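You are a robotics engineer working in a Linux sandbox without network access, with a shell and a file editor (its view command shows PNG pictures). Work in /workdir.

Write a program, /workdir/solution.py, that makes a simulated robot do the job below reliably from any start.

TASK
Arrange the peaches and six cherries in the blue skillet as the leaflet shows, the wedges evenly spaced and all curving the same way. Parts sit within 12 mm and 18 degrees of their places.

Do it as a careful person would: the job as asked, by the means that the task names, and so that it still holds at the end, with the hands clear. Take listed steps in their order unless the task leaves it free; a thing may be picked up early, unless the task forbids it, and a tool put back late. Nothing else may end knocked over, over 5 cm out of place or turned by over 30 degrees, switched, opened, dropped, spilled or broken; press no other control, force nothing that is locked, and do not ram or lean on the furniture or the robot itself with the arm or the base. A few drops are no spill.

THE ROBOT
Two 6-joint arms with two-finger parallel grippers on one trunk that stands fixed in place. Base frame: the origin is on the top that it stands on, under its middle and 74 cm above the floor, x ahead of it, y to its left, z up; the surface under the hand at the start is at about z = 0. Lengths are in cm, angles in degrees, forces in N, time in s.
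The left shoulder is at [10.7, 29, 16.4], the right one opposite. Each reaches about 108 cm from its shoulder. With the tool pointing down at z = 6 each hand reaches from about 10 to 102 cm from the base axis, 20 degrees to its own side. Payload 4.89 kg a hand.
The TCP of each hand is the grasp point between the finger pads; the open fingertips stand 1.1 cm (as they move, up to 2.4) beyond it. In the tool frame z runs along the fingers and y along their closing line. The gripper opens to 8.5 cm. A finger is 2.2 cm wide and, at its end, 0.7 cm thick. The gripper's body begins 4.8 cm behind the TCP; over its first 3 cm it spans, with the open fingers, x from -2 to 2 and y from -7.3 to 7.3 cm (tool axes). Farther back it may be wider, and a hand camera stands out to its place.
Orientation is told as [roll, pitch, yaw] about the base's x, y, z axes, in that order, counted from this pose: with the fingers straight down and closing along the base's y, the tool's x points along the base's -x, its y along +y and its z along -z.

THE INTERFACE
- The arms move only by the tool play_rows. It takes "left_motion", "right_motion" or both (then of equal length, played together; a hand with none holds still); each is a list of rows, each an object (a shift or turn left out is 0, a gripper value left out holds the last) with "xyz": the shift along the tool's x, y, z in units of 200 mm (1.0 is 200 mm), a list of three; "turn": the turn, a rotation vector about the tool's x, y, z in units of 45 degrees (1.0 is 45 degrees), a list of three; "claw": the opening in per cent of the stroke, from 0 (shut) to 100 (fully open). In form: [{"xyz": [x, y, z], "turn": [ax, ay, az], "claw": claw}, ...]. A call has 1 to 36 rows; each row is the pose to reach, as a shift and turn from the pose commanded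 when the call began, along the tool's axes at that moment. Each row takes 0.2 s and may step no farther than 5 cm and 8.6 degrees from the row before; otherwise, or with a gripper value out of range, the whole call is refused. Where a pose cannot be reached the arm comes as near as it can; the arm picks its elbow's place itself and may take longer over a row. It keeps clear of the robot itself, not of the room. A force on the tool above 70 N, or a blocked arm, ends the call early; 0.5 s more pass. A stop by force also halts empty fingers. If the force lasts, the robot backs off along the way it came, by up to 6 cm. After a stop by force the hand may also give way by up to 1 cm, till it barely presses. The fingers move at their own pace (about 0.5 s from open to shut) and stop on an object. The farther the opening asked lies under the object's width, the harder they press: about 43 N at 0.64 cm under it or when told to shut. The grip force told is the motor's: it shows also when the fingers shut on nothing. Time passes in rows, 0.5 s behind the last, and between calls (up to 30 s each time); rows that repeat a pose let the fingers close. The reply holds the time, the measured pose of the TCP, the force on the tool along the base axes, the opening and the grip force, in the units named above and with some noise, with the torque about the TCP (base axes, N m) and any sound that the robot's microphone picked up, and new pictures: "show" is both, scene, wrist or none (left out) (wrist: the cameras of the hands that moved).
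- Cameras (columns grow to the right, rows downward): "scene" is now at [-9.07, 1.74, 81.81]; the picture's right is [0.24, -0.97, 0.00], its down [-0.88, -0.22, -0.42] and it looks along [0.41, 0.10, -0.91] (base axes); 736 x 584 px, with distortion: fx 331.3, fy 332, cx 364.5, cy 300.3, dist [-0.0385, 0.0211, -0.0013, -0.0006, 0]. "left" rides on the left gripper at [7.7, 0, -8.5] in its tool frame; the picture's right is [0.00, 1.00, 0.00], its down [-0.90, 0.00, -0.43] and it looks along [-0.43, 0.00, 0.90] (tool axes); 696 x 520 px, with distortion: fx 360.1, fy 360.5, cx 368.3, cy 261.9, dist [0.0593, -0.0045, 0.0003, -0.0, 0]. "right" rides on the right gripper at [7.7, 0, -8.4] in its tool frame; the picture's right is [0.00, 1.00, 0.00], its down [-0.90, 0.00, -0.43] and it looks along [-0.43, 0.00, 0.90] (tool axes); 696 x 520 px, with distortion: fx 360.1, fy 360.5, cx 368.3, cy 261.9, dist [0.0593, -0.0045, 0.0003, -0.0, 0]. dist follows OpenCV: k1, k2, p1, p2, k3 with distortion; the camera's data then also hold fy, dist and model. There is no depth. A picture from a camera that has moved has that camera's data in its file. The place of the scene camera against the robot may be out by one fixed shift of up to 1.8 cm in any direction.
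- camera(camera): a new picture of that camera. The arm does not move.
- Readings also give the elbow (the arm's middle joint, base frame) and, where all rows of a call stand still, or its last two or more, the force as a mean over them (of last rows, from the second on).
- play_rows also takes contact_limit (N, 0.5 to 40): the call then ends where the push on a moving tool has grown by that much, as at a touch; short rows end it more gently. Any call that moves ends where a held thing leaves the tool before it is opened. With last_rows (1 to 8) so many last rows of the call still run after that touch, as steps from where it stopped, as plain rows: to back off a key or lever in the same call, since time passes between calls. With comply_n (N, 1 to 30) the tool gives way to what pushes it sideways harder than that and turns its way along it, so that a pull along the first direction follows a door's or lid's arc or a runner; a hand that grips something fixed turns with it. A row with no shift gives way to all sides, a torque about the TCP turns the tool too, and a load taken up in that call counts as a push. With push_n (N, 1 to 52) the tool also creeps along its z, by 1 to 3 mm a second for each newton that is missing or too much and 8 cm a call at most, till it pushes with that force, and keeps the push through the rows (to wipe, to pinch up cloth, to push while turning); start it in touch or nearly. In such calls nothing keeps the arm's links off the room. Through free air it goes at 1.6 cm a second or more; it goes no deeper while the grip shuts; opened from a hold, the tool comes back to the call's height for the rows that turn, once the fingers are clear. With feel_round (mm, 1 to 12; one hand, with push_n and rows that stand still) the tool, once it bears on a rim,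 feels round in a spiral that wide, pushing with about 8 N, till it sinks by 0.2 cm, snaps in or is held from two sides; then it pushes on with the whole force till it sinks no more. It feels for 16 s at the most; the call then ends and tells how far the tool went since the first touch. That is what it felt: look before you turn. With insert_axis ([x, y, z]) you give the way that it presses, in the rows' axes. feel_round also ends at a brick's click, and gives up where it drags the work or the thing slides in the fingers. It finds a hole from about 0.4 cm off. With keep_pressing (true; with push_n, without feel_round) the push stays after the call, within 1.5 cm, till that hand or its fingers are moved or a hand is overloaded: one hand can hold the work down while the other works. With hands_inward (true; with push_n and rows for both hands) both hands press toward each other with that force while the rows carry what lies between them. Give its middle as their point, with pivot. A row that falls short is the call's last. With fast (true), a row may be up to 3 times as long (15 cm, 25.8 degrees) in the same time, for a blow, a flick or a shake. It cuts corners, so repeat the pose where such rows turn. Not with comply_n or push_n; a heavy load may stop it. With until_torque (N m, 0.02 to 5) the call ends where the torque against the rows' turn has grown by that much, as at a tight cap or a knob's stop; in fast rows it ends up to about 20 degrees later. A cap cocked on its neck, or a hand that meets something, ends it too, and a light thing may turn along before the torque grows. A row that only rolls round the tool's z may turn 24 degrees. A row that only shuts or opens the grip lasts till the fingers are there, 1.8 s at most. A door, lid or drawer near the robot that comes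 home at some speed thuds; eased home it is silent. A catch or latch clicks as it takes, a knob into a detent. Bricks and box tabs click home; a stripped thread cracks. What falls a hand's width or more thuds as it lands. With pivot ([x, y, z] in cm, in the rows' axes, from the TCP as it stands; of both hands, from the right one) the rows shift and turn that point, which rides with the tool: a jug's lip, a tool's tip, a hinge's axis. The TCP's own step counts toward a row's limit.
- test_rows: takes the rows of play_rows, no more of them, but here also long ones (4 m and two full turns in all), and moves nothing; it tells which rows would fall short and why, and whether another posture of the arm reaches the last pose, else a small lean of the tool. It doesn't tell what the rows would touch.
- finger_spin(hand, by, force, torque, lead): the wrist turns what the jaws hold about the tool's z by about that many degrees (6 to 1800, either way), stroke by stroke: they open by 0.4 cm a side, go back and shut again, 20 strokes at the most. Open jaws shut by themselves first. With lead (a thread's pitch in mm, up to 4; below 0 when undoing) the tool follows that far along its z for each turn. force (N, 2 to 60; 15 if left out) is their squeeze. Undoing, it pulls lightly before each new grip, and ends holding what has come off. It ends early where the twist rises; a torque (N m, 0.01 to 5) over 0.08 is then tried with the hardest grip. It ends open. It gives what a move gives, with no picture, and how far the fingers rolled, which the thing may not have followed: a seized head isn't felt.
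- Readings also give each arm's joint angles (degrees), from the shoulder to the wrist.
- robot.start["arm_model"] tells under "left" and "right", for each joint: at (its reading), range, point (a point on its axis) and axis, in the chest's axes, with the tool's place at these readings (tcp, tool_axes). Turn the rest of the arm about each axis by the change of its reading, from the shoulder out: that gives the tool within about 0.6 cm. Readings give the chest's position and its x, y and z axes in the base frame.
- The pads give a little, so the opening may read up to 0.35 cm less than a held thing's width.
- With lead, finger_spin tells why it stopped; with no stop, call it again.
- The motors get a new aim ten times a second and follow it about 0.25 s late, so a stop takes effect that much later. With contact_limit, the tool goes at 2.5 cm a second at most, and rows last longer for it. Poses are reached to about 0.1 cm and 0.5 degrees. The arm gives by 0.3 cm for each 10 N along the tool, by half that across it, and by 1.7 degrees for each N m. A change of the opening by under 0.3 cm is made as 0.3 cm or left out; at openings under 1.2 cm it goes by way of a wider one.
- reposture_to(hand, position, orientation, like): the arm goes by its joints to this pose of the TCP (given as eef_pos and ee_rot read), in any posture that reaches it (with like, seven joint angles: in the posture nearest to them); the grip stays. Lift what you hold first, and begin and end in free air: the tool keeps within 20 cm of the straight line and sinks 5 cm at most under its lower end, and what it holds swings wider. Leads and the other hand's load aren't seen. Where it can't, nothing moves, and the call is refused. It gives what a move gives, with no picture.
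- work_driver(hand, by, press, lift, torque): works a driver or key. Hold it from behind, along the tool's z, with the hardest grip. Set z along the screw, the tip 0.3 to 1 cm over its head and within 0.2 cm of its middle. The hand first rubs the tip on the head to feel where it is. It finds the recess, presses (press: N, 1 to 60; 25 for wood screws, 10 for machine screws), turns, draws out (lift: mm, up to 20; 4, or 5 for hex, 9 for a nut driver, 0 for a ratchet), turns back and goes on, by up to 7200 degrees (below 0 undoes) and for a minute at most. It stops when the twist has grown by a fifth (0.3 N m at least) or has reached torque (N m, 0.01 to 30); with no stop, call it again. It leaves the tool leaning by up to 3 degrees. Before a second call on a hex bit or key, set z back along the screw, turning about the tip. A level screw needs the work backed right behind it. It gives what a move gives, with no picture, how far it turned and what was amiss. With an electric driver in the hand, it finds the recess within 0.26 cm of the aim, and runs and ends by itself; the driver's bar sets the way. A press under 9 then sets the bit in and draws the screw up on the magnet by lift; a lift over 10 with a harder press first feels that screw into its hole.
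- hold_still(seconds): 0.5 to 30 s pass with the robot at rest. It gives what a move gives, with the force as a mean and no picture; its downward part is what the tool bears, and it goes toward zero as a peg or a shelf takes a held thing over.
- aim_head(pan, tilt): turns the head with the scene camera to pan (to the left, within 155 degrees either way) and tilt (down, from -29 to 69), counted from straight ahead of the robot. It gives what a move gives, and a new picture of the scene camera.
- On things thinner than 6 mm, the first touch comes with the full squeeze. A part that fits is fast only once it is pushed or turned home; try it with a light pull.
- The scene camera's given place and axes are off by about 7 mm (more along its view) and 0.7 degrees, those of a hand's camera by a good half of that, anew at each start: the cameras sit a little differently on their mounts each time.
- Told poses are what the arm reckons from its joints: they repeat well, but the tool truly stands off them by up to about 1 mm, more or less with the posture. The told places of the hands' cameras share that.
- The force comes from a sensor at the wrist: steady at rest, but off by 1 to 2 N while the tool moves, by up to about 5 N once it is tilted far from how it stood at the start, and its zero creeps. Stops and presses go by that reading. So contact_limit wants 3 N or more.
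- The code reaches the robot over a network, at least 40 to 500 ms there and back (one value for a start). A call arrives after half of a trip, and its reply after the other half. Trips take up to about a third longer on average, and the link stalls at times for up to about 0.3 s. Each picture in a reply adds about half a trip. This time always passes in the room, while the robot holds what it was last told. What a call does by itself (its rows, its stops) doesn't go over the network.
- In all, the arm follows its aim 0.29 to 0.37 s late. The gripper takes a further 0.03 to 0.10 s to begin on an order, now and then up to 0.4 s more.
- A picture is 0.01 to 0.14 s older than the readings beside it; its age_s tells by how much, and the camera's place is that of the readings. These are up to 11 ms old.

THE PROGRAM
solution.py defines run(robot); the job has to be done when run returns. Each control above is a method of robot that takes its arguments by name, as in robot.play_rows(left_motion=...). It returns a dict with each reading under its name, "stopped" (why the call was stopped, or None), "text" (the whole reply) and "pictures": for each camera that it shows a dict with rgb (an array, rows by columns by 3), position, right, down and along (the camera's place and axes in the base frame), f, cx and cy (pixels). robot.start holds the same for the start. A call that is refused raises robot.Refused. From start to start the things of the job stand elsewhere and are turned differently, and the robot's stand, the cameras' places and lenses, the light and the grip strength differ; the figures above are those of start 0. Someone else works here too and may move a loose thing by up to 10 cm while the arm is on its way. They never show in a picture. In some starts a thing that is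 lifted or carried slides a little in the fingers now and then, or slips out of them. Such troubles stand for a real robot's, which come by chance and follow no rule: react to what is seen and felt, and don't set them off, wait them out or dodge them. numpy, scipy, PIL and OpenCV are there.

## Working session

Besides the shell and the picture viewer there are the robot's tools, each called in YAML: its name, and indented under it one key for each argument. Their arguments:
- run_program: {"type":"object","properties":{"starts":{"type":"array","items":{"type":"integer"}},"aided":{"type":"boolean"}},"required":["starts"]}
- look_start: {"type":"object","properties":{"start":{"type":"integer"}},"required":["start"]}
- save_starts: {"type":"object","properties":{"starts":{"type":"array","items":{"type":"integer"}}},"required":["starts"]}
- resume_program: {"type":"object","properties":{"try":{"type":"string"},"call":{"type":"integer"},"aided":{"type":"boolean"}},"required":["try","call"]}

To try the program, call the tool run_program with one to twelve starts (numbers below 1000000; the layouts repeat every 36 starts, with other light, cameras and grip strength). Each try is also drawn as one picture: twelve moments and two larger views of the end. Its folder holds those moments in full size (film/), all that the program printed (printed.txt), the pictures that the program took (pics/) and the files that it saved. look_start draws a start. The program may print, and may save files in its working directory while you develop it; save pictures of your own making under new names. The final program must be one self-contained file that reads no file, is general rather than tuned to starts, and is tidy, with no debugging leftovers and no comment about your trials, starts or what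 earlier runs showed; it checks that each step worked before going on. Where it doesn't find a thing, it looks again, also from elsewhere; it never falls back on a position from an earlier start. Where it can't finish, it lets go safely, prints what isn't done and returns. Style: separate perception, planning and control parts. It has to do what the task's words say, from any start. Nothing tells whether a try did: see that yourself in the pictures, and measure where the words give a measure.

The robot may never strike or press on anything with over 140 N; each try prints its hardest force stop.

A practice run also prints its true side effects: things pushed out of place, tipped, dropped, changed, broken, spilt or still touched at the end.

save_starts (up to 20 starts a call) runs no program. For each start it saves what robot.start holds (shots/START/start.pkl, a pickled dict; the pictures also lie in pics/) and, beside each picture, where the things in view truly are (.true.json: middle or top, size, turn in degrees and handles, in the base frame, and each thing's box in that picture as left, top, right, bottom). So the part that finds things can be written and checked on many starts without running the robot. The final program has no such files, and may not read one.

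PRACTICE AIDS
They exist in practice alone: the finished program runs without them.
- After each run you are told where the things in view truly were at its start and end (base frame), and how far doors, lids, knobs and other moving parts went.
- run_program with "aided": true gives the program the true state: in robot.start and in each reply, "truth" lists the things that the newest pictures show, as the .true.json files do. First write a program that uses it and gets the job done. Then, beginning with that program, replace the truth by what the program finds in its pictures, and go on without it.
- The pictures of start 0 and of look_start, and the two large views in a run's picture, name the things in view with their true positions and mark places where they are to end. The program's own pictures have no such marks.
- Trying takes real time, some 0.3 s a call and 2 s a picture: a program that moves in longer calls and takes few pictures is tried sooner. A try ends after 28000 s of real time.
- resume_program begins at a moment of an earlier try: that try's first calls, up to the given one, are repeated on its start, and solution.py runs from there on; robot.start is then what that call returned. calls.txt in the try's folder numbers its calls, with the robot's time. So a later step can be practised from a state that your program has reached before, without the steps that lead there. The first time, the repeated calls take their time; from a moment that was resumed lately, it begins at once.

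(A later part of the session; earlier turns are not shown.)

```bash
cd /workdir; cat src/30_pictures.py src/35_fruit.py
```

```text
# ======================================================================================
# Perception
# ======================================================================================

class Picture:
    """A camera's picture, with the means to go between its pixels and places in the room.

    `misfit` corrects the camera's told place: a shift and a rotation vector in its own axes.
    `white` is the colour that the pale worktop has for this camera.
    `hand` holds points on the fingertips, and on what they hold, in front of a hand's camera.
    """

    def __init__(self, data, misfit=None, white=None, hand=None):
        self.data, self.hand = data, hand
        misfit = np.zeros(6) if misfit is None else misfit
        told = np.column_stack([data['right'], data['down'], data['along']])
        self.position = data['position'] + told @ misfit[:3]
        self.axes = told @ Rotation.from_rotvec(misfit[3:], degrees=True).as_matrix()
        self.lens = np.array([[data['f'], 0, data['cx']], [0, data.get('fy', data['f']), data['cy']], [0, 0, 1]])
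        self.distortion = np.array(data.get('dist', np.zeros(5)), float)
        self.rgb = data['rgb']
        self.white = self.worktop_colour() if white is None else white

    @cached_property
    def colour(self):
        """The picture with the worktop's colour as (1, 1, 1)."""
        return cv2.GaussianBlur(np.float32(self.rgb / self.white), (0, 0), 0.7)

    def worktop_colour(self):
        colours = self.sample(np.float32(self.rgb), level_grid(WORKTOP, 0, 1.0)).reshape(-1, 3)
        colours = colours[colours.max(axis=1) < 250]
        return np.median(colours[colours.min(axis=1) >= np.median(colours.min(axis=1))], axis=0)

    def project(self, points):
        """The pixels of these points; far outside the picture for points that lie out of view."""
        local = (points - self.position) @ self.axes
        depth = np.maximum(local[..., 2], 1e-3)
        x, y = np.clip(local[..., 0] / depth, -2, 2), np.clip(local[..., 1] / depth, -2, 2)
        k1, k2, p1, p2, k3 = self.distortion
        r2 = x * x + y * y
        radial = 1 + r2 * (k1 + r2 * (k2 + r2 * k3))
        bent = np.stack([x * radial + 2 * p1 * x * y + p2 * (r2 + 2 * x * x),
                         y * radial + 2 * p2 * x * y + p1 * (r2 + 2 * y * y)], axis=-1)
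        return np.where((r2 < 3)[..., None], bent * np.diag(self.lens)[:2] + self.lens[:2, 2], -1000)

    def on_level(self, pixels, height):
        """The points at this height that the pixels show."""
        flat = cv2.undistortPoints(np.float64(pixels).reshape(-1, 1, 2), self.lens, self.distortion)[:, 0]
        rays = np.column_stack([flat, np.ones(len(flat))]) @ self.axes.T
        return self.position + rays * ((height - self.position[2]) / rays[:, 2])[:, None]

    def looks_down_on(self, point):
        """Whether the camera sees a point steeply enough to judge what lies there."""
        return apart(point, self.position) < 1.2 * (self.position[2] - point[2])

    def sample(self, image, points):
        """The values of an image at a two-dimensional array of points; NaN where out of view."""
        pixels = np.float32(self.project(points))
        return cv2.remap(image, pixels, None, cv2.INTER_LINEAR, borderValue=(math.nan,) * 4)


WORKTOP = (0, 70, -60, 60)
USUAL_MISFIT = np.array([0.3, 0.3, 0.7, 0.3, 0.3, 0.3])


def level_grid(bounds, height, spacing):
    x, y = np.meshgrid(np.arange(*bounds[:2], spacing), np.arange(*bounds[2:], spacing), indexing='ij')
    return np.dstack([x, y, np.full(x.shape, float(height))])


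def disc(inner, outer):
    """A kernel that takes the mean over a ring with these radii in pixels."""
    radius = np.hypot(*np.mgrid[-outer:outer + 1, -outer:outer + 1])
    ring = np.float32((radius >= inner) & (radius <= outer))
    return ring / ring.sum()


def blueness(picture):
    red, _, blue = cv2.split(picture.colour)
    return np.maximum(blue - 1.15 * red, 0)


# ---------------------------------------------------------------- the skillet

def spot_skillet(picture):
    """The rough middle of the skillet, as a warm-coloured disc in a dark ring; or None."""
    grid = level_grid(WORKTOP, RIM_HEIGHT - 0.5, 0.5)
    colour = picture.sample(picture.colour, grid)
    warm = np.float32(colour[..., 0] > 1.8 * colour[..., 2] + 0.05)
    dark = np.float32(colour[..., 0] < 0.3)
    score = cv2.filter2D(warm, -1, disc(0, 18)) * cv2.filter2D(dark, -1, disc(24, 27))
    best = np.unravel_index(np.argmax(score), score.shape)
    return grid[best] * [1, 1, 0] if score[best] > 0.25 else None


def rim_pixels(picture, centre, search):
    """The pixels where the skillet's inside meets its blue rim, sought round a rough middle."""
    radii = RIM_RADIUS + np.arange(-search, search + 0.5, 0.04)
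    points = centre + UP * RIM_HEIGHT + around(120)[:, None] * radii[:, None]
    blue = cv2.GaussianBlur(picture.sample(blueness(picture), points), (9, 1), 1.5)
    found = []
    for profile, line in zip(blue, points):
        if np.isnan(profile).any() or profile.max() < 0.07:
            continue
        first = np.argmax(profile > profile.max() / 2)
        if first > 0:
            share = (profile.max() / 2 - profile[first - 1]) / (profile[first] - profile[first - 1])
            found.append(line[first - 1] + share * (line[first] - line[first - 1]))
    return picture.project(np.reshape(found, (-1, 3)))


def rim_errors(picture, pixels, centre):
    return np.hypot(*(picture.on_level(pixels, RIM_HEIGHT)[:, :2] - centre[:2]).T) - RIM_RADIUS


def fit_rim(picture, centre, search):
    """The middle of the rim that is seen near a rough middle, or None if too little of it fits."""
    for width, tolerance in ((search, 0.4), (0.7, 0.15)):
        pixels = rim_pixels(picture, centre, width)
        if len(pixels) < 20:
            return None
        fit = least_squares(lambda xy: rim_errors(picture, pixels, xy), centre[:2], loss='cauchy', f_scale=tolerance)
        centre = np.append(fit.x, 0)
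    return centre if np.sum(np.abs(fit.fun) < 0.3) >= 20 else None


def find_handle(picture, centre):
    """The bearing of the skillet's handle, or None if the picture does not show it."""
    directions = around(720)
    points = centre + UP * HANDLE_HEIGHT + directions[:, None] * np.arange(15.5, 21, 0.25)[:, None]
    blue = picture.sample(blueness(picture), points)
    share = np.mean(blue > 0.06, axis=1)
    offsets = np.arange(-24, 25)
    windows = (np.arange(720)[:, None] + offsets) % 720
    scores = share[windows] @ np.where(np.abs(offsets) < 8, 1 / 15, np.where(np.abs(offsets) > 14, -1 / 20, 0))
    window = windows[np.argmax(scores)]
    if scores.max() < 0.7 or np.isnan(blue[window]).any():
        return None
    return bearing(share[window] @ directions[window])


def calibrate(views, centre):
    """A hand camera's misfit and the skillet's middle, from several views of the rim."""
    misfit = np.zeros(6)
    for search in (1.5, 0.6):
        pictures = [Picture(view.data, misfit, view.white) for view in views]
        rims = [(picture, rim_pixels(picture, centre, search)) for picture in pictures]

        def errors(x):
            parts = [rim_errors(Picture(picture.data, x[:6], picture.white), pixels, x[6:])
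                     for picture, pixels in rims if len(pixels)]
            return np.concatenate([search * np.arctan(part / search * 4) / 0.4 for part in parts] + [x[:6] / USUAL_MISFIT])

        fit = least_squares(errors, np.r_[misfit, centre[:2]])
        misfit, centre = fit.x[:6], np.append(fit.x[6:], 0)
    return misfit, centre


# ---------------------------------------------------------------- the trays

def find_trays(picture):
    """The corners of the green trays, as far as the picture shows them."""
    spacing = 0.15
    grid = level_grid(WORKTOP, TRAY_RIM_HEIGHT, spacing)
    red, green, blue = cv2.split(picture.sample(picture.colour, grid))
    mask = np.uint8((green > 1.12 * red + 0.02) & (green > 1.04 * blue))
    mask = cv2.morphologyEx(mask, cv2.MORPH_OPEN, np.ones((3, 3)))
    mask = cv2.morphologyEx(mask, cv2.MORPH_CLOSE, np.ones((7, 7)))
    trays = []
    for contour in cv2.findContours(mask, cv2.RETR_EXTERNAL, cv2.CHAIN_APPROX_SIMPLE)[0]:
        if cv2.contourArea(contour) * spacing ** 2 > 50:
            corners = cv2.boxPoints(cv2.minAreaRect(contour))[:, ::-1] * spacing + grid[0, 0, :2]
            trays.append(np.column_stack([corners, np.zeros(4)]))
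    return trays


# ---------------------------------------------------------------- the fruit

STRAYING = 16.0  # how far from the dishes fruit is looked for


def cherry_votes(picture):
    """For each pixel, from 1 where it has a cherry's colour to -1 where it has not."""
    red, green, blue = cv2.split(picture.colour)
    purple = ((red + blue) / 2 - green) / (red + 0.05)
    votes = np.minimum((purple - 0.17) / 0.04, (red - np.maximum(green, blue) - 0.03) / 0.03)
    return with_glints(np.clip(votes, -1, 1), picture, widest=0.5)


def peach_votes(picture):
    """For each pixel, from 1 where it has a peach's colour to -1 where it has not.

    Peach is yellower than the caramel. A sheen adds white light, which leaves the hue of the
    squared colours as it is; where the sheen washes the colour out, a pixel says little.
    """
    red, green, blue = cv2.split(picture.colour)
    hue = (green ** 2 - blue ** 2) / np.maximum(red ** 2 - blue ** 2, 1e-3)
    plain = np.minimum((green - (red + blue) / 2 - 0.011) / 0.015, (red - blue - 0.14) / 0.05)
    shiny = np.minimum.reduce([(hue - 0.36) / 0.025, (red - blue - 0.2) / 0.05, (0.8 * red - blue) / 0.04])
    not_green = np.where(picture.rgb[..., 0] > 245, 1, (red - green) / 0.04)
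    pale = np.clip((green - 0.35) / 0.25, 0, 1) * (red > green - 0.1)
    votes = np.clip(np.minimum(np.maximum(plain, shiny), not_green), 0.7 * pale - 1, 1)
    return with_glints(votes, picture, widest=1.3)


def with_glints(votes, picture, widest):
    """The votes with bright gaps of up to this width, and the small holes in patches, counted for the colour."""
    scale = picture.lens[0, 0] / picture.position[2]
    size = 2 * round(widest * scale / 2) + 1
    patches = np.uint8(votes > 0.5)
    bridged = cv2.morphologyEx(patches, cv2.MORPH_CLOSE, cv2.getStructuringElement(cv2.MORPH_ELLIPSE, (size, size)))
    patches |= bridged & (picture.colour[..., 0] > 0.95) & (picture.colour[..., 0] > picture.colour[..., 1] - 0.2)
    _, gaps, facts, _ = cv2.connectedComponentsWithStats(1 - patches, connectivity=4)
    small = facts[:, cv2.CC_STAT_AREA] < (3 * widest * scale) ** 2
    return np.where((patches > 0) | small[gaps], np.maximum(votes, 0.7), votes)


def hull_mask(shape, pixels):
    return cv2.fillConvexPoly(np.zeros(shape[:2], np.uint8), cv2.convexHull(np.int32(pixels)), 1) > 0


def open_view(picture, skillet, inside):
    """Where the picture shows the skillet's inside, or else what lies outside it, without the hand in the way."""
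    height, width = shape = picture.rgb.shape[:2]
    rim = picture.project(skillet.centre + around(90) * RIM_RADIUS + UP * RIM_HEIGHT)
    foot = picture.project(skillet.centre + around(90) * CARAMEL_RADIUS)
    area = hull_mask(shape, rim) if inside else ~hull_mask(shape, np.vstack([rim, foot]))
    tips = picture.project(picture.hand)
    sides = [[x, y] for x in (0, width) for y in (0.7 * height, height)]
    return area & ~hull_mask(shape, np.vstack([tips, sides]))


class Evidence:
    """The votes of one picture for fruit of a kind's colour; they are 0 where it shows nothing."""

    def __init__(self, picture, kind, skillet, inside):
        self.picture, self.shown = picture, open_view(picture, skillet, inside)
        self.votes = (cherry_votes if kind is CHERRY else peach_votes)(picture) * self.shown
        self.unexplained = self.votes.copy()

    def cover(self, piece):
        """The window of the picture round a piece, the piece's silhouette in it, and its whole area."""
        pixels = self.picture.project(piece.surface)
        low = np.int32(pixels.min(axis=(0, 1)))
        size = np.minimum(np.int32(pixels.max(axis=(0, 1))) + 2 - low, 400)
        mask = np.zeros(size[::-1], np.uint8)
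        rings = np.int32((pixels - low) * 16)
        for first in range(0, len(rings) - 1, 3):
            cv2.fillConvexPoly(mask, cv2.convexHull(rings[first:first + 4].reshape(-1, 2)), 1, cv2.LINE_8, 4)
        (left, top), (right, bottom) = np.clip([low, low + size], 0, self.shown.shape[::-1])
        inner = mask[max(top - low[1], 0):, max(left - low[0], 0):][:bottom - top, :right - left]
        return np.s_[top:bottom, left:right], inner > 0, max(cv2.countNonZero(mask), 1)

    def pixel_size(self, point):
        return max((point - self.picture.position) @ self.picture.axes[:, 2], 1.0) / self.picture.lens[0, 0]

    def gain(self, piece):
        """The square centimetres of fruit that a piece would explain, less those that speak against it."""
        window, mask, _ = self.cover(piece)
        return self.unexplained[window][mask].sum() * self.pixel_size(piece.at) ** 2

    def share_shown(self, piece):
        window, mask, area = self.cover(piece)
        return self.shown[window][mask].sum() / area

    def agreement(self, piece):
        """The mean vote on as much of the piece as is shown."""
        window, mask, _ = self.cover(piece)
        return self.votes[window][mask].sum() / max(self.shown[window][mask].sum(), 1)

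    def leave_to_explain(self, pieces):
        self.unexplained = self.votes.copy()
        for piece in pieces:
            window, mask, _ = self.cover(piece)
            self.unexplained[window][mask] = np.minimum(self.votes[window][mask], 0)

    def thick_spots(self, height, least):
        """Points at a height under the middles of unexplained patches that are at least so thick."""
        depth = cv2.distanceTransform(np.uint8(self.unexplained > 0.3), cv2.DIST_L2, 3)
        rows, columns = np.nonzero((depth > 2.5) & (depth == cv2.dilate(depth, np.ones((21, 21)))))
        if not len(rows):
            return []
        points = self.picture.on_level(np.column_stack([columns, rows]), height)
        return [(2 * radius * self.pixel_size(point), point) for radius, point in zip(depth[rows, columns], points)
                if 2 * radius * self.pixel_size(point) > least and self.picture.looks_down_on(point)]


def climb(piece, views, steps, rounds):
    """Move a piece by ever smaller steps to where it explains the most. Returns its gain and the piece."""
    def moved(piece, change):
        at = piece.at + turn(UP, piece.yaw) @ change[:3]
        return replace(piece, at=at, yaw=piece.yaw + change[3], roll=piece.roll + change[4], pitch=piece.pitch + change[5])

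    changes = np.diag(steps)[np.nonzero(steps)]
    changes = np.vstack([changes, -changes])
    best, floor = sum(view.gain(piece) for view in views), piece.at[2] - 1e-6
    for _ in range(12 * rounds):
        before = best
        for change in changes:
            trial = moved(piece, change)
            gain = sum(view.gain(trial) for view in views) if trial.at[2] > floor else -math.inf
            if gain > best:
                best, piece = gain, trial
        if best == before:
            changes, rounds = changes / 2, rounds - 1
            if not rounds:
                break
    return best, piece


def fit_flat(piece, views, step, rounds):
    return climb(piece, views, step * np.array([1, 1, 0, 18 * (piece.kind is WEDGE), 0, 0]), rounds)


def fit_freely(piece, views):
    """The best fit of a piece that may be propped up or turned over; it takes more than one view."""
    steps = np.array([0.5, 0.5, 0.5, 12, 20, 12]) * ([1, 1, 1, 0, 0, 0] if piece.kind is CHERRY else 1)
    rolls = {WEDGE: range(-115, 245, 45), HALF: (0, 180), CHERRY: (0,)}[piece.kind]
    fits = [climb(replace(piece, roll=roll, pitch=0.0, propped=True), views, steps, 3) for roll in rolls]
    return max(fits, key=lambda fit: fit[0])


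def fit_at(spot, kind, views, world):
    """The gain and the piece of a kind that best explains a thick spot."""
    at = np.append(spot[:2], world.support_at(spot, kind))
    fits = [fit_flat(Piece(kind, at, yaw), views, 0.8, 2) for yaw in range(0, 360, 45 if kind is WEDGE else 360)]
    fits = [fit_flat(piece, views, 0.2, 2) for _, piece in sorted(fits, key=lambda fit: -fit[0])[:3]]
    return max(fits, key=lambda fit: fit[0])


def settle(piece, views, world):
    """A piece's exact place, and how it lies if it does not seem to lie flat."""
    floor = np.append(piece.at[:2], world.support_at(piece.at, piece.kind))
    gain, piece = fit_flat(replace(piece, at=floor), views, 0.15, 3)
    if min(view.agreement(piece) for view in views) < 0.85:
        others = [fit_freely(piece, views)]
        for roll, swing in product(BOAT_ROLLS, (0, 180)) if piece.kind is WEDGE else ():
            boat_gain, boat = fit_flat(replace(piece, yaw=piece.yaw + swing, roll=roll), views, 0.6, 4)
            others.append((boat_gain * 1.06, boat))
        other_gain, other = max(others, key=lambda fit: fit[0])
        if other_gain > 1.15 * gain:
            return other
    return piece


def explain(views, world, kinds, wanted):
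    """The pieces of these kinds that explain the views' patches, the thickest patch first."""
    pieces, tried = [], []
    while len(tried) < 30:
        spots = [spot for view in views for spot in view.thick_spots(TRAY_FLOOR + 1, 0.9)
                 if wanted(spot[1]) and all(apart(spot[1], other) > 0.8 for other in tried)]
        if not spots:
            break
        _, spot = max(spots, key=lambda spot: spot[0])
        tried.append(spot)
        fits = [fit_at(spot, kind, views, world) for kind in kinds]
        fits = [(gain, piece) for gain, piece in fits if gain > piece.kind.least_area * len(views)]
        if fits:
            pieces.append(max(fits, key=lambda fit: fit[0])[1])
        for view in views:
            view.leave_to_explain(pieces)
    for index, piece in enumerate(pieces):
        for view in views:
            view.leave_to_explain(pieces[:index] + pieces[index + 1:])
        pieces[index] = settle(piece, views, world)
    return pieces


def find_pieces(pictures, world):
    """The world's pieces, with those that all of these pictures show found anew."""
    found, kept = [], []
    for inside, kinds in product((True, False), ((HALF, WEDGE), (CHERRY,))):
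        views = [Evidence(picture, kinds[0], world.skillet, inside) for picture in pictures]

        def shown(piece):
            return all(view.picture.looks_down_on(piece.at) and view.share_shown(piece) > 0.75 for view in views)

        def wanted(point):
            return world.in_skillet(point) == inside and world.on_a_dish(point, margin=STRAYING)

        found += filter(shown, explain(views, replace(world, pieces=found), kinds, wanted))
        kept += [piece for piece in world.pieces
                 if piece.kind in kinds and world.in_skillet(piece.at) == inside and not shown(piece)]
    return found + [piece for piece in kept if not replace(world, pieces=found).nearest(piece.kind, piece.at, 1.2)]


def follow(picture, world, piece):
    """A piece as one picture shows it at about its known place; None if it does not lie so there."""
    view = Evidence(picture, piece.kind, world.skillet, world.in_skillet(piece.at))
    if view.share_shown(piece) < 0.6:
        return piece
    view.leave_to_explain([other for other in world.pieces
                           if other is not piece and (other.kind is CHERRY) == (piece.kind is CHERRY)])
    _, now = fit_flat(piece, [view], 0.5, 4)
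    return now if view.agreement(now) > piece.kind.least_agreement else None
```

```bash
cd /workdir; cat src/50_control.py src/60_job.py
```

```text
# ======================================================================================
# Control
# ======================================================================================

class Trouble(Exception):
    """A step did not go as planned, so that the worktop has to be looked over again."""


def spaced(start, way, step):
    """The way cut into steps that are short enough for one row each."""
    steps = []
    for goal in way:
        swing = Rotation.from_matrix(start.R.T @ goal.R).as_rotvec(degrees=True)
        count = max(1, math.ceil(np.linalg.norm(goal.p - start.p) / step), math.ceil(np.linalg.norm(swing) / 8))
        steps += [Pose(start.p + (goal.p - start.p) * share,
                       start.R @ Rotation.from_rotvec(swing * share, degrees=True).as_matrix())
                  for share in np.arange(1, count + 1) / count]
        start = goal
    return steps


class Arm:
    """One arm with its gripper and its camera."""

    MOST_ROWS = 36

    def __init__(self, robot, side):
        self.robot, self.side = robot, side
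        self.kinematics = Kinematics(robot.start['arm_model'][side], np.array(robot.start['chest position']))
        self.rest = Pose(self.kinematics.base + [31, 6 if side == 'left' else -6, 33], tool_axes(0))
        self.misfit, self.white = None, None
        self.load, self.taken_from = None, None
        self.tried = []
        self.read(robot.start)
        self.aim = self.pose

    def read(self, reply):
        axes = Rotation.from_euler('xyz', reply[self.side + '_ee_rot'], degrees=True).as_matrix() @ TOOL_DOWN
        self.pose = Pose(np.array(reply[self.side + '_eef_pos'], float), axes)
        self.gap, self.grip = reply[self.side + '_finger_gap'], reply[self.side + '_gripper_force']

    def look(self):
        data = self.robot.camera(camera=self.side)['pictures'][self.side]
        hand = self.pose.p + fingertip_corners(self.pose.R, self.gap + 0.6)
        if self.load:
            hand = np.vstack([hand + self.pose.R @ [side, 0, 1] for side in (-3, 3)])
        picture = Picture(data, self.misfit, self.white, hand)
        self.white = picture.white
        return picture

    # ------------------------------------------------------------ moving

    def rows(self, poses, gap=None):
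        """The poses as rows. Their turns run on past half a turn, as the way through them does."""
        to_tool, rows, before = self.aim.R.T, [], np.zeros(3)
        for pose in poses:
            swing = Rotation.from_matrix(to_tool @ pose.R).as_rotvec(degrees=True)
            if np.linalg.norm(swing - before) > 180:
                swing *= 1 - 360 / np.linalg.norm(swing)
            before = swing
            rows.append({'xyz': (to_tool @ (pose.p - self.aim.p) / 20).tolist(), 'turn': (swing / 45).tolist()})
            if gap is not None:
                rows[-1]['claw'] = 100 * gap / OPEN
        return {self.side + '_motion': rows}

    def play(self, poses, gap=None, **options):
        """One call of the robot. Returns why it stopped early, or None."""
        try:
            reply = self.robot.play_rows(**self.rows(poses, gap), **options)
        except self.robot.Refused as refusal:
            raise Trouble(f'a move was refused ({refusal})') from refusal
        self.read(reply)
        arrived = not reply['stopped'] and mismatch(self.pose, poses[-1]) < 0.6
        self.aim = poses[-1] if arrived else self.pose
        return reply['stopped']

    def move(self, way, gap=None, step=4.5, contact=None):
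        """Go through these poses. Returns False if the contact force was met before the end."""
        steps = spaced(self.aim, way, step)
        options = {} if contact is None else {'contact_limit': contact}
        for _ in range(12):
            batch = steps[:self.MOST_ROWS]
            stopped = self.play(batch, gap, **options)
            if self.load and not self.holds(self.load):
                lost, self.load = self.load, None
                raise Trouble(f'the {lost.name} slipped out of the jaws')
            if not stopped:
                done = len(batch)
            elif 'left the tool' in stopped:
                done = int(np.argmin([mismatch(self.aim, pose) for pose in batch]))
            elif contact and 'as much as was asked' in stopped:
                return False
            else:
                raise Trouble(stopped)
            if done == len(steps):
                return True
            steps = spaced(self.aim, steps[done:], step + 0.01)
        raise Trouble(f'the {self.side} arm keeps being stopped')

    def short_rows(self, way):
        """The numbers of the poses on a way that the robot says it would not reach."""
        try:
            listed = re.search(r'fall short: row ([\d, ]+)', self.robot.test_rows(**self.rows(way))['text'])
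        except self.robot.Refused:
            return [len(way)]
        return [int(number) for number in re.findall(r'\d+', listed.group(1))] if listed else []

    def can_go(self, pose):
        """Whether the robot says that the arm gets down to a pose, which was not tried twice to no avail."""
        if sum(mismatch(pose, other) < 0.8 for other in self.tried) > 1:
            return False
        *_, (*across, _) = self.kinematics.routes(self.aim, pose)
        return max(self.short_rows([*across, hover(pose), pose.raised(4), pose]), default=0) < len(across)

    def travel(self, pose, gap=None):
        """Go to a pose by the lowest way that is clear, or else by the roomiest."""
        ways = list(self.kinematics.routes(self.aim, pose))
        self.move(next((way for way in ways[:-1] if not self.short_rows(way)), ways[-1]), gap)
        if mismatch(self.pose, pose) > 0.6:
            self.move([pose])
        if mismatch(self.pose, pose) > 0.6:
            raise Trouble(f'the {self.side} arm fell short')

    def rise(self):
        """Go straight up to the height of travel, gently at first."""
        lifts = [lift for lift in (0.5, 1.4, 2.5) if self.aim.p[2] + lift < TRAVEL_HEIGHT]
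        self.move([self.aim.raised(lift) for lift in lifts] + [hover(self.aim)])

    def descend(self, pose):
        """Come down on a pose, feeling for anything in the way. Returns how far above it the hand stops."""
        self.move([hover(pose, self.aim.p[2] - 1), pose.raised(2.4), *(pose.raised(0.4 * n) for n in range(5, -1, -1))],
                  contact=3.5)
        return self.aim.p[2] - pose.p[2]

    # ------------------------------------------------------------ handling fruit

    def jaws(self, gap):
        self.play([self.aim], gap)

    def holds(self, kind):
        return self.grip > 1.0 and self.gap > kind.asked_gap + 0.03

    def close_on(self, stance):
        """Close the jaws round a piece. At a wedge they feel for the floor first, and stay just above it."""
        kind = stance.piece.kind
        if kind is WEDGE:
            self.move([stance.pose.raised(-0.7)], step=0.1, contact=3)
            lift = self.aim.p[2] - stance.pose.p[2] + 0.15
            for gaps in ((kind.open_gap,), (2.3,), (kind.near_gap, kind.held_gap)):
                self.move([grasp_pose(stance.piece, stance.hold, gap).raised(lift) for gap in gaps], gaps[0])
        else:
            self.jaws(kind.near_gap)
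        self.jaws(kind.asked_gap)

    def take(self, stance):
        """Take a piece, starting above it with open jaws."""
        kind = stance.piece.kind
        if self.descend(stance.pose.raised(0.4 if kind is WEDGE else 0)) > 0.25:
            self.tried.append(stance.pose)
            raise Trouble(f'a finger met something at the {kind.name}')
        self.close_on(stance)
        if not self.holds(kind):
            self.tried.append(stance.pose)
            self.move([stance.pose.raised(0.3)], kind.open_gap)
            raise Trouble(f'the jaws did not get the {kind.name}')
        self.load, self.taken_from = kind, stance
        self.rise()

    def put(self, stance, wherever_it_lands=False):
        """Set the held piece down, starting above its place. Returns False if something is in the way."""
        kind = self.load
        pose = grasp_pose(stance.piece, stance.hold, kind.held_gap).raised(0.2 if kind is WEDGE else 0.05)
        down = self.descend(pose) < 0.9 or wherever_it_lands
        if down:
            self.load = None
            self.jaws(kind.release_gap)
        self.rise()
        return down

    def unload(self):
        """Put back what the hand holds, and come up."""
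        if self.load:
            self.travel(hover(self.taken_from.pose))
            self.put(self.taken_from, wherever_it_lands=True)
        self.rise()

    def stroke(self, poses):
        """Take a fingertip lightly along these poses, starting above the first."""
        self.tried.append(poses[0])
        if self.descend(poses[0]) > 0.4:
            raise Trouble('the fingertip met something on its way down')
        if not self.move(poses[1:], step=0.4, contact=4):
            self.move([self.aim.shifted(0.5 * heading(bearing(poses[0].p - poses[1].p)))])
        self.rise()


# ======================================================================================
# The job
# ======================================================================================

AIMED, ALLOWED = (0.6, 9.0), (1.0, 15.0)  # how far off and how far turned a piece may lie
MOST_MOVES, MOST_TROUBLES = 150, 30


class NoView(Trouble):
    """A hand cannot get over a place to look at it."""


class Impasse(Trouble):
    """A trouble that trying again is unlikely to mend."""


def fits(piece, place, tolerance):
    distance, angle = tolerance
    turned = abs(wrap(piece.yaw - place.yaw)) if place.kind is WEDGE else 0
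    return piece.kind is place.kind and apart(piece.at, place.at) <= distance and turned <= angle


class Job:
    def __init__(self, robot):
        self.robot = robot
        self.left, self.right = Arm(robot, 'left'), Arm(robot, 'right')
        self.busy = [self.left, self.right]
        self.world = None
        self.tries = Counter()
        self.steps_done, self.inspected = 0, False

    # ------------------------------------------------------------ taking turns

    def clear_hands(self, but=None):
        for arm in [arm for arm in self.busy if arm is not but]:
            arm.move([hover(arm.aim, arm.rest.p[2])])
            arm.travel(arm.rest)
            self.busy.remove(arm)

    def use(self, arm):
        """A planner for this arm, with the other one out of its way."""
        self.clear_hands(but=arm)
        self.busy = [arm]
        return Planner(self.world, arm.kinematics, arm.can_go)

    def arm_at(self, point):
        return self.left if point[1] > self.world.skillet.centre[1] else self.right

    # ------------------------------------------------------------ looking

    def view(self, arm, point, height, spin=None):
        pose = self.use(arm).view(point, height, arm.aim.spin if spin is None else spin)
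        if pose is None:
            raise NoView(f'the {arm.side} hand finds no place to look from')
        arm.travel(pose, None if arm.load else OPEN)
        return arm.look()

    def two_views(self, arm, point, spin):
        """Two pictures of a place from side by side, the nearer one first."""
        sides = sorted((point + side * heading(spin + 90) for side in (-5, 5)), key=lambda side: apart(side, arm.aim.p))
        return [self.view(arm, side, 26, spin) for side in sides]

    def note_pieces(self, pictures):
        self.world.pieces = find_pieces(pictures, self.world)

    def look_at(self, arm, point):
        self.note_pieces(self.two_views(arm, point, arm.aim.spin))

    def look_again(self, arm, piece):
        """The piece as the hand over it sees it now."""
        now = follow(arm.look(), self.world, piece)
        self.world.pieces.remove(piece)
        if now is None:
            raise Trouble(f'the {piece.kind.name} does not lie as it should')
        self.world.pieces.append(now)
        return now

    def find_dishes(self):
        """The skillet and the trays as the head sees them, looking other ways while one is missing."""
        self.clear_hands()
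        worlds = []
        for pan, tilt in ((0, 65), (20, 60), (-20, 60), (0, 50)):
            picture = Picture(self.robot.aim_head(pan=pan, tilt=tilt)['pictures']['scene'])
            centre = spot_skillet(picture)
            handle = None if centre is None else find_handle(picture, centre)
            if handle is not None:
                worlds.append(World(Skillet(centre, handle), find_trays(picture)))
                if len(worlds[-1].trays) > 1:
                    break
        if not worlds:
            raise Impasse('the skillet is not to be seen')
        return max(worlds, key=lambda world: len(world.trays))

    def measure_skillet(self, arm):
        skillet = self.world.skillet
        pictures = self.two_views(arm, skillet.centre, skillet.handle + 90)
        rough = spot_skillet(pictures[0])
        centres = [] if rough is None else [fit_rim(picture, rough, 2.0) for picture in pictures]
        if not centres or any(centre is None for centre in centres):
            raise Trouble('the skillet is not where it was')
        centre = np.mean(centres, axis=0)
        if arm.misfit is None:
            views = pictures + [self.view(arm, centre, 16, arm.aim.spin + 120) for _ in range(2)]
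            arm.misfit, centre = calibrate(views, centre)
            pictures = [Picture(picture.data, arm.misfit, arm.white, picture.hand) for picture in pictures]
        handles = [handle for picture in pictures if (handle := find_handle(picture, centre)) is not None]
        handle = bearing(sum(map(heading, handles))) if handles else skillet.handle
        self.world.pieces = [piece for piece in self.world.pieces if not self.world.in_skillet(piece.at)]
        self.world.skillet = Skillet(centre, handle)
        self.note_pieces(pictures)
        self.inspected = True

    def measure_tray(self, arm, index):
        for _ in range(3):
            tray = self.world.trays[index]
            middle = tray.mean(axis=0)
            short_side = min(tray[1] - tray[0], tray[2] - tray[1], key=np.linalg.norm)
            pictures = self.two_views(arm, middle, bearing(short_side * np.sign(short_side[0])))
            seen = min(find_trays(pictures[0]), key=lambda other: apart(other.mean(axis=0), middle), default=tray)
            self.world.trays[index] = seen
            if apart(seen.mean(axis=0), middle) < 3.5:
                break
        self.note_pieces(pictures)

    def look_over(self, arm):
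        """Measure the skillet and the trays on this arm's side, with the fruit in and near them."""
        self.measure_skillet(arm)
        for index, tray in enumerate(self.world.trays):
            if self.arm_at(tray.mean(axis=0)) is arm:
                self.measure_tray(arm, index)

    def survey(self):
        self.world = self.find_dishes()
        for arm in (self.left, self.right):
            self.look_over(arm)

    def search(self, kind):
        """Look all round the dishes until one more piece of a kind turns up."""
        def count():
            return sum(piece.kind is kind for piece in self.world.pieces)

        known, centre = count(), self.world.skillet.centre
        spots = []
        for spot in [*centre + around(4) * 15, *along_outline(self.world.dishes_outline(), 3), centre]:
            if all(apart(spot, other) > 13 for other in spots):
                spots.append(spot)
        while spots and count() <= known:
            spots.sort(key=lambda spot: -apart(spot, self.busy[0].aim.p))
            spot = spots.pop()
            with suppress(NoView):
                self.note_pieces(self.two_views(self.arm_at(spot), spot, bearing(centre - spot)))
        if count() <= known:
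            raise Impasse(f'a {kind.name} is missing')

    # ------------------------------------------------------------ moving fruit

    def fetch(self, arm, piece, stance):
        """Take a piece up. Returns False if a closer look calls for a new plan."""
        arm.travel(hover(stance.pose), piece.kind.open_gap)
        now = self.look_again(arm, piece)
        if not fits(now, piece, ALLOWED):
            return False
        swing = wrap(now.yaw - piece.yaw) if piece.kind is WEDGE else 0
        seen = replace(stance.piece, at=now.at, yaw=stance.piece.yaw + swing)
        arm.take(replace(stance, piece=seen, pose=grasp_pose(seen, stance.hold, piece.kind.open_gap)))
        self.world.pieces.remove(now)
        return True

    def deliver(self, arm, hold, step, index):
        """Set the held piece down on a place, making sure that the skillet has not moved."""
        for attempt in range(3):
            place = self.world.pattern()[step][index]
            stance = self.use(arm).place_stance(place, hold, None)
            if stance is None:
                raise Trouble(f'there is no room for the {place.kind.name}')
            arm.travel(hover(stance.pose))
            centre = fit_rim(arm.look(), self.world.skillet.centre, 0.8)
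            unmoved = centre is not None and apart(centre, self.world.skillet.centre) < 0.4
            if (unmoved or attempt) and arm.put(stance, wherever_it_lands=attempt > 0):
                self.tries[step, index] += 1
                self.world.pieces.append(stance.piece)
                self.look_again(arm, stance.piece)
                return
            self.measure_skillet(arm)

    def bring(self, arm, step, unfilled, pieces):
        """Bring one of these pieces to one of a step's places, if any can be brought."""
        planner, places = self.use(arm), self.world.pattern()[step]
        ready = [piece for piece in pieces if piece.lies_flat and piece.kind is places[0].kind]
        for index, choice in planner.order(places, unfilled, ready) if ready else []:
            transfer = planner.transfer(choice, places[index])
            if transfer:
                piece, stance = transfer
                if self.fetch(arm, piece, stance):
                    self.deliver(arm, stance.hold, step, index)
                return True
        return False

    def park(self, arm, piece):
        """Carry a piece to a spot where it has room, if that can be done."""
        stances = self.use(arm).parking(piece)
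        if stances and self.fetch(arm, piece, stances[0]):
            arm.travel(hover(stances[1].pose))
            arm.put(stances[1], wherever_it_lands=True)
            self.look_at(arm, stances[1].piece.at)
        return bool(stances)

    def push(self, arm, piece, stroke):
        """Make a stroke on a piece, if there is one, and see what came of it."""
        if stroke is None:
            return False
        arm.travel(hover(stroke.poses[0]), stroke.gap)
        now = self.look_again(arm, piece)
        if fits(now, piece, AIMED):
            shift = now.at - piece.at
            arm.stroke([pose.shifted(shift) for pose in stroke.poses])
            outcome = replace(stroke.outcome, at=stroke.outcome.at + shift)
            self.world.pieces[self.world.pieces.index(now)] = outcome
            if piece.lies_flat and not self.world.in_skillet(piece.at):
                self.look_again(arm, outcome)
            else:
                self.look_at(arm, outcome.at)
        return True

    def free(self, arm, pieces):
        """Do something for one of these pieces, none of which can be brought to a place as it lies."""
        planner = self.use(arm)
        for piece in sorted(pieces, key=lambda piece: planner.shortfall(piece, piece)):
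            if (piece.is_boat and self.push(arm, piece, planner.scoop(piece, piece))
                    or (piece.is_boat or self.world.in_skillet(piece.at)) and self.park(arm, piece)
                    or self.push(arm, piece, planner.nudge(piece, least_gain=0.2))):
                return True
        return False

    def make_room(self, arm, piece, place):
        """Take away a neighbour that bars the way to a piece or to its place, or else shift the piece."""
        planner = self.use(arm)
        barred = place if any(planner.pick_stance(piece, hold) for hold in holds_for(piece)) else piece
        neighbours = [other for other in self.world.pieces
                      if other is not piece and other.kind is not HALF and apart(other.at, barred.at) < 8]
        return (any(self.park(arm, other) for other in sorted(neighbours, key=lambda other: apart(other.at, barred.at)))
                or self.push(arm, piece, planner.nudge(piece, least_gain=-1.0)))

    # ------------------------------------------------------------ the steps of the leaflet

    def sort_out(self):
        """The indices of the places that are not filled, step by step, and the pieces that lie in no place."""
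        unfilled, loose = [], list(self.world.pieces)
        for step, places in enumerate(self.world.pattern()):
            unfilled.append([])
            for index, place in enumerate(places):
                tolerance = AIMED if step >= self.steps_done and self.tries[step, index] < 2 else ALLOWED
                settled = next((piece for piece in loose if piece.lies_flat and fits(piece, place, tolerance)), None)
                if settled:
                    loose.remove(settled)
                else:
                    unfilled[step].append(index)
        return unfilled, loose

    def advance(self, step, unfilled, loose):
        """Do one thing toward filling a step's places. Fruit astray in the skillet is seen to first."""
        place = self.world.pattern()[step][unfilled[0]]
        astray = [piece for piece in loose if self.world.in_skillet(piece.at)]
        wanted = [piece for piece in loose if piece.kind is place.kind]
        pieces = astray or [piece for piece in wanted if self.world.on_a_dish(piece.at)] or wanted
        if not pieces:
            return self.search(place.kind)
        first = self.busy[0] if astray else self.arm_at(pieces[0].at)
        arms = sorted((self.left, self.right), key=lambda arm: arm is not first)
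        if not (any(self.bring(arm, step, unfilled, pieces) or self.free(arm, pieces) for arm in arms)
                or any(self.make_room(arm, pieces[0], place) for arm in arms)):
            raise Impasse(f'there is no way to bring a {place.kind.name}')

    def go_on(self):
        """Make the next move. A step counts as done once a fresh look has shown it so."""
        unfilled, loose = self.sort_out()
        step = next((step for step, indices in enumerate(unfilled) if indices), len(unfilled))
        if (step > self.steps_done or step == len(unfilled)) and not self.inspected:
            self.measure_skillet(self.busy[0])
        elif step == len(unfilled):
            return False
        else:
            self.steps_done = max(self.steps_done, step)
            try:
                self.advance(step, unfilled[step], loose)
            finally:
                self.inspected = False
        return True

    def take_stock(self):
        """Free the hands and see how things lie: from near by if that will do, else from scratch."""
        for arm in self.busy:
            arm.unload()
        if self.world and len(self.busy) == 1 and self.left.misfit is not None and self.right.misfit is not None:
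            with suppress(Trouble):
                return self.look_over(self.busy[0])
        self.survey()

    def arrange(self):
        troubles, troubled = Counter(), True
        for _ in range(MOST_MOVES):
            try:
                if troubled:
                    self.take_stock()
                troubled = False
                if not self.go_on():
                    return
            except Trouble as trouble:
                print(f'Trouble: {trouble}.')
                troubled = True
                troubles[str(trouble)] += 1
                if sum(troubles.values()) > MOST_TROUBLES or troubles[str(trouble)] > 2 and isinstance(trouble, Impasse):
                    return

    def finish(self):
        """Let go, take the hands clear, and say what is not done."""
        with suppress(Trouble):
            for arm in self.busy:
                arm.unload()
        with suppress(Trouble):
            self.clear_hands()
        if self.world is None:
            print('Not done: the skillet was not found, so no fruit was laid.')
            return
        self.steps_done = len(self.world.pattern())
        missing = [f'{len(indices)} of {len(places)} places for a {places[0].kind.name} are not filled'
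                   for indices, places in zip(self.sort_out()[0], self.world.pattern()) if indices]
        print('Not done: ' + '; '.join(missing) + '.' if missing else 'The fruit lies as the leaflet shows.')


def run(robot):
    job = Job(robot)
    try:
        job.arrange()
    finally:
        job.finish()
```

```bash
cd /workdir; cat dev/harness.py tmp/build.sh tmp/tr.sh tmp/lib.py tmp/ed.py; ls runs | tail -30; ls shots | wc -l
```

```text
# ---- dev harness
import pickle, time as _time, traceback
np.set_printoptions(precision=2, suppress=True, linewidth=200)
DEV = {'truth': [], 'n': 0, 'time': 0, 'log': [], 'depth': 0}
SEED = 0
_TR = open('trace.txt', 'w')
def trace(*a):
    print('%4d %6.1f' % (DEV['n'], DEV['time']), ' ' * DEV['depth'], *a, file=_TR, flush=True)
INJECT = {'peach wedge': 0.0, 'cherry': 0.0, 'peach half': 0.0}
def inject(kw):
    s = 'left' if 'left_motion' in kw else 'right'; arm = getattr(DEV['job'], s); rows = kw[s + '_motion']
    far = np.linalg.norm(np.array(rows[-1]['xyz'])) > 0.4
    if arm.load and far and 'contact_limit' not in kw and arm.aim.p[2] > 10 and DEV['rng'].random() < INJECT[arm.load.name] and DEV['drops'] < 7:
        k = int(len(rows) * DEV['rng'].uniform(0.1, 1.0)); DEV['drops'] += 1
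        for row in rows[k:]: row['claw'] = 100 * (arm.load.held_gap + 0.8) / 8.5
        trace('INJECTED DROP', k, len(rows))
class Spy:
    def __init__(self, robot):
        DEV['rng'] = np.random.default_rng(int(robot.start['pictures']['scene']['rgb'].sum()) + SEED); DEV['drops'] = 0
        self.r = robot; self.start = robot.start; self.Refused = robot.Refused
    def __getattr__(self, name):
        def call(**kw):
            DEV['n'] += 1
            if name == 'play_rows': inject(kw)
            r = getattr(self.r, name)(**kw)
            DEV['time'] = r.get('time', DEV['time'])
            if r.get('pictures'):
                DEV['truth'] = r.get('truth', [])
                job = DEV.get('job')
                DEV['log'].append(dict(n=DEV['n'], cam=list(r['pictures']), truth=r.get('truth'), arms=job and {a.side: dict(misfit=a.misfit, white=a.white, p=a.pose.p, R=a.pose.R, gap=a.gap, load=a.load and a.load.name) for a in (job.left, job.right)},
                    world=job and job.world and dict(centre=job.world.skillet.centre, handle=job.world.skillet.handle, trays=list(job.world.trays), pieces=[(p.kind.name, p.at, p.yaw, p.roll, p.pitch, p.propped) for p in job.world.pieces])))
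            if name == 'play_rows':
                s = 'left' if 'left_motion' in kw else 'right'
                trace('.', s[0], len(kw[s + '_motion']), np.array(r[s + '_eef_pos']), 'gap %.2f grip %.1f F' % (r[s + '_finger_gap'], r[s + '_gripper_force']), np.array(r[s + '_wrist_force']), (r['stopped'] or '')[:90], r.get('sound', ''))
            elif name == 'test_rows' and 'fall short' in r['text']:
                trace('?', r['text'][:130])
            return r
        return call
def _short(x):
    if isinstance(x, Piece): return '%s%s/%.0f' % (x.kind.name[-5:], x.at, wrap(x.yaw)) + ('' if x.lies_flat else ' roll %.0f pitch %.0f %s' % (x.roll, x.pitch, 'propped' * x.propped))
    if isinstance(x, Stance): return '[%s s%d t%d c%.1f]' % (_short(x.piece), x.hold.spin, x.hold.tilt, x.cost)
    if isinstance(x, Stroke): return 'S[%s tilt %.0f len %.1f -> %s]' % (x.poses[1].p - x.poses[1].back * 2.4, math.degrees(math.acos(min(1, x.poses[0].back[2]))), apart(x.poses[1].p, x.poses[2].p), _short(x.outcome))
    if isinstance(x, Arm): return x.side
    if isinstance(x, Pose): return 'P%s' % x.p
    if isinstance(x, (list, tuple)): return '<%d>' % len(x) if len(x) > 3 else '(' + ' '.join(map(_short, x)) + ')'
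    if isinstance(x, (Picture, World)): return ''
    if isinstance(x, Kind): return x.name
    if isinstance(x, float): return '%.2f' % x
    return str(x)[:70]
def _err(p):
    c = [t for t in DEV['truth'] or [] if KINDS.get(t['name']) is p.kind and apart(t['centre'], p.at) < 2.5]
    t = min(c, key=lambda t: apart(t['centre'], p.at), default=None)
    return t and 'err %.2f %.0f tilt %.0f z %.1f' % (apart(t['centre'], p.at), wrap(p.yaw - t['yaw']) * (p.kind is WEDGE), t.get('tilt', 0), t['centre'][2])
def _wrap(cls, name):
    f = getattr(cls, name, None)
    if f is None: return
    def g(self, *a, **k):
        trace(name, *map(_short, a)); DEV['depth'] += 1
        try:
            r = f(self, *a, **k)
            if isinstance(r, Piece): trace('->', _short(r), _err(r))
            elif r is False: trace('-> False')
            return r
        except Trouble as e:
            trace('TROUBLE', e); raise
        finally: DEV['depth'] -= 1
    setattr(cls, name, g)
for _n in [n for n, v in vars(Job).items() if callable(v) and n not in ('__init__', 'use', 'arm_at', 'sort_out', 'clear_hands', 'places', 'go_on', 'view', 'two_views', 'note_pieces')]: _wrap(Job, _n)
for _n in ('take', 'put', 'stroke'): _wrap(Arm, _n)
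_init = Job.__init__
def _init2(self, robot): DEV['job'] = self; _init(self, robot)
Job.__init__ = _init2
KINDS = {'peach wedge': WEDGE, 'peach half': HALF, 'candied cherry': CHERRY}
_note = Job.note_pieces
def _note2(self, pictures):
    old = list(self.world.pieces); _note(self, pictures)
    for p in self.world.pieces:
        if p in old: continue
        trace('  seen', _short(p), _err(p))
    trace('  count', dict(Counter(p.kind.name for p in self.world.pieces)))
Job.note_pieces = _note2
_run = run
def run(robot):
    t0 = _time.time()
    try: _run(Spy(robot))
    except Trouble as e: print('TROUBLE', e)
    finally:
        job = DEV['job']
        pickle.dump(DEV['log'], open('log.pkl', 'wb'))
        if job.world: print('skillet', job.world.skillet.centre[:2], '%.1f' % job.world.skillet.handle, 'real %.0f' % (_time.time() - t0), 'cpu %.0f' % _time.process_time(), 'drops', DEV['drops'])
#!/bin/bash
# usage: build.sh [python lines to append]
cd /workdir; cat src/*.py dev/harness.py > solution.py; [ -n "$1" ] && echo -e "$1" >> solution.py; python3 -m pyflakes solution.py 2>/dev/null; python3 -c "compile(open('solution.py').read(),'s','exec')"
#!/bin/bash
# usage: tr.sh run from to  : condensed trace
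awk -v a=${2:-0} -v b=${3:-99999} '$1>=a && $1<=b' /workdir/runs/$1/trace.txt | grep -v -E '^ *[0-9]+ +[0-9.]+ +(\. |\? |seen .*(err 0\.[0-2]. -?[0-3] tilt (25|0) |None$)|count|measure_|look_over|take_stock|look_again|advance|bring|take |put |stroke|-> False|fetch|free )' | awk '{ $2=""; print }' | uniq -f1 | cut -c1-170
import glob,pickle,json,sys,time
exec(''.join(open(f).read() for f in sorted(glob.glob('/workdir/src/*.py'))))
np.set_printoptions(precision=2,suppress=True,linewidth=200)
def start(i): return pickle.load(open(f'/workdir/shots/{i}/start.pkl','rb'))
def things(s):
    T={}
    for f in glob.glob(f'/workdir/shots/{s}/pics/*.true.json'):
        d=json.load(open(f)); d=d if isinstance(d,list) else d.get('things',d)
        for t in d: T[(t['name'],tuple(t['centre']))]=t
    return list(T.values())
def load(png):
    d={k:(np.array(v) if isinstance(v,list) else v) for k,v in json.load(open(png[:-4]+'.json')).items()}
    d['rgb']=cv2.imread(png)[:,:,::-1].copy(); return d
def sheet(ims,k,path='/workdir/tmp/a.png',scale=1):
    ims=list(ims)
    while len(ims)%k: ims.append(np.zeros_like(ims[0]))
    im=np.vstack([np.hstack(ims[i:i+k]) for i in range(0,len(ims),k)])
    if scale!=1: im=cv2.resize(im,None,fx=scale,fy=scale,interpolation=cv2.INTER_AREA if scale<1 else cv2.INTER_NEAREST)
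    cv2.imwrite(path,im[:,:,::-1] if im.ndim==3 else im)
def runlog(run):
    D=glob.glob(f'/workdir/runs/{run}*')[0]; L=pickle.load(open(D+'/log.pkl','rb'))
    F=sorted([f for f in glob.glob(D+'/pics/*.png') if not f.split('/')[-1].startswith('000_')],key=lambda f:int(f.split('/')[-1].split('_')[0]))
    assert len(F)==len(L),(len(F),len(L))
    for l,f in zip(L,F): l['png']=f
    return L
def show(run,ns,k=3,scale=0.75):
    L=runlog(run); ims=[]
    for n in ns:
        l=min([l for l in L if l['cam']!=['scene']],key=lambda l:abs(l['n']-n)); im=cv2.imread(l['png'])[:,:,::-1].copy()
        cv2.putText(im,str(l['n']),(5,25),0,0.8,(255,255,0),2); ims.append(im)
    sheet(ims,k,scale=scale)
KINDS = {'peach wedge': WEDGE, 'peach half': HALF, 'candied cherry': CHERRY, 'cherry': CHERRY}
def cases(run):
    L=runlog(run); last=L[-1]['arms']
    for l in L:
        side=l['cam'][0]
        if side=='scene' or not l['world'] or l['arms'][side]['misfit'] is None: continue
        a=l['arms'][side]; w=l['world']
        world=World(Skillet(w['centre'],w['handle']),w['trays'],[Piece(KINDS[n],*r) for n,*r in w['pieces']])
        pic=Picture(load(l['png']),a['misfit'],a['white']); pic.hand=a['p']+fingertip_corners(a['R'],a['gap']+0.6); T=[]
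        if a['load']: pic.hand=np.vstack([pic.hand+a['R']@[s,0,1] for s in (-3,3)])
        for t in l['truth'] or []:
            if t['name'] in KINDS:
                k=KINDS[t['name']]; c=np.array(t['centre'],float); rest={WEDGE:0.6,HALF:1.2,CHERRY:0.8}[k]
                p=Piece(k,c-UP*rest,t['yaw']); p.t=t; T.append(p)
        yield l,pic,world,T
def sil(pic,piece):
    m=np.zeros(pic.rgb.shape[:2],np.uint8); px=pic.project(piece.surface)
    for a,b in zip(px,px[1:]): cv2.fillConvexPoly(m,cv2.convexHull(np.int32(np.vstack([a,b])*16)),1,cv2.LINE_8,4)
    return m
def sub(path,a,b):
    path='/workdir/src/'+path if not path.startswith('/') else path
    s=open(path).read(); assert s.count(a)==1,(path,a,s.count(a)); open(path,'w').write(s.replace(a,b))
def between(path,a,b,new):
    path='/workdir/src/'+path if not path.startswith('/') else path
    s=open(path).read(); i=s.index(a); j=s.index(b,i) if b else len(s); open(path,'w').write(s[:i]+new+s[j:])
026_start0
026_start49
027_start0
027_start49
028_start0
029_start19
029_start34
029_start7
030_start13
031_start0
031_start13
032_start13
032_start15
032_start26
033_start1
033_start2
033_start5
034_start2
035_start13
036_start13
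037_start13
038_start13
039_start13
040_start13
041_start19
041_start2
041_start21
041_start33
041_start34
041_start35
36
```

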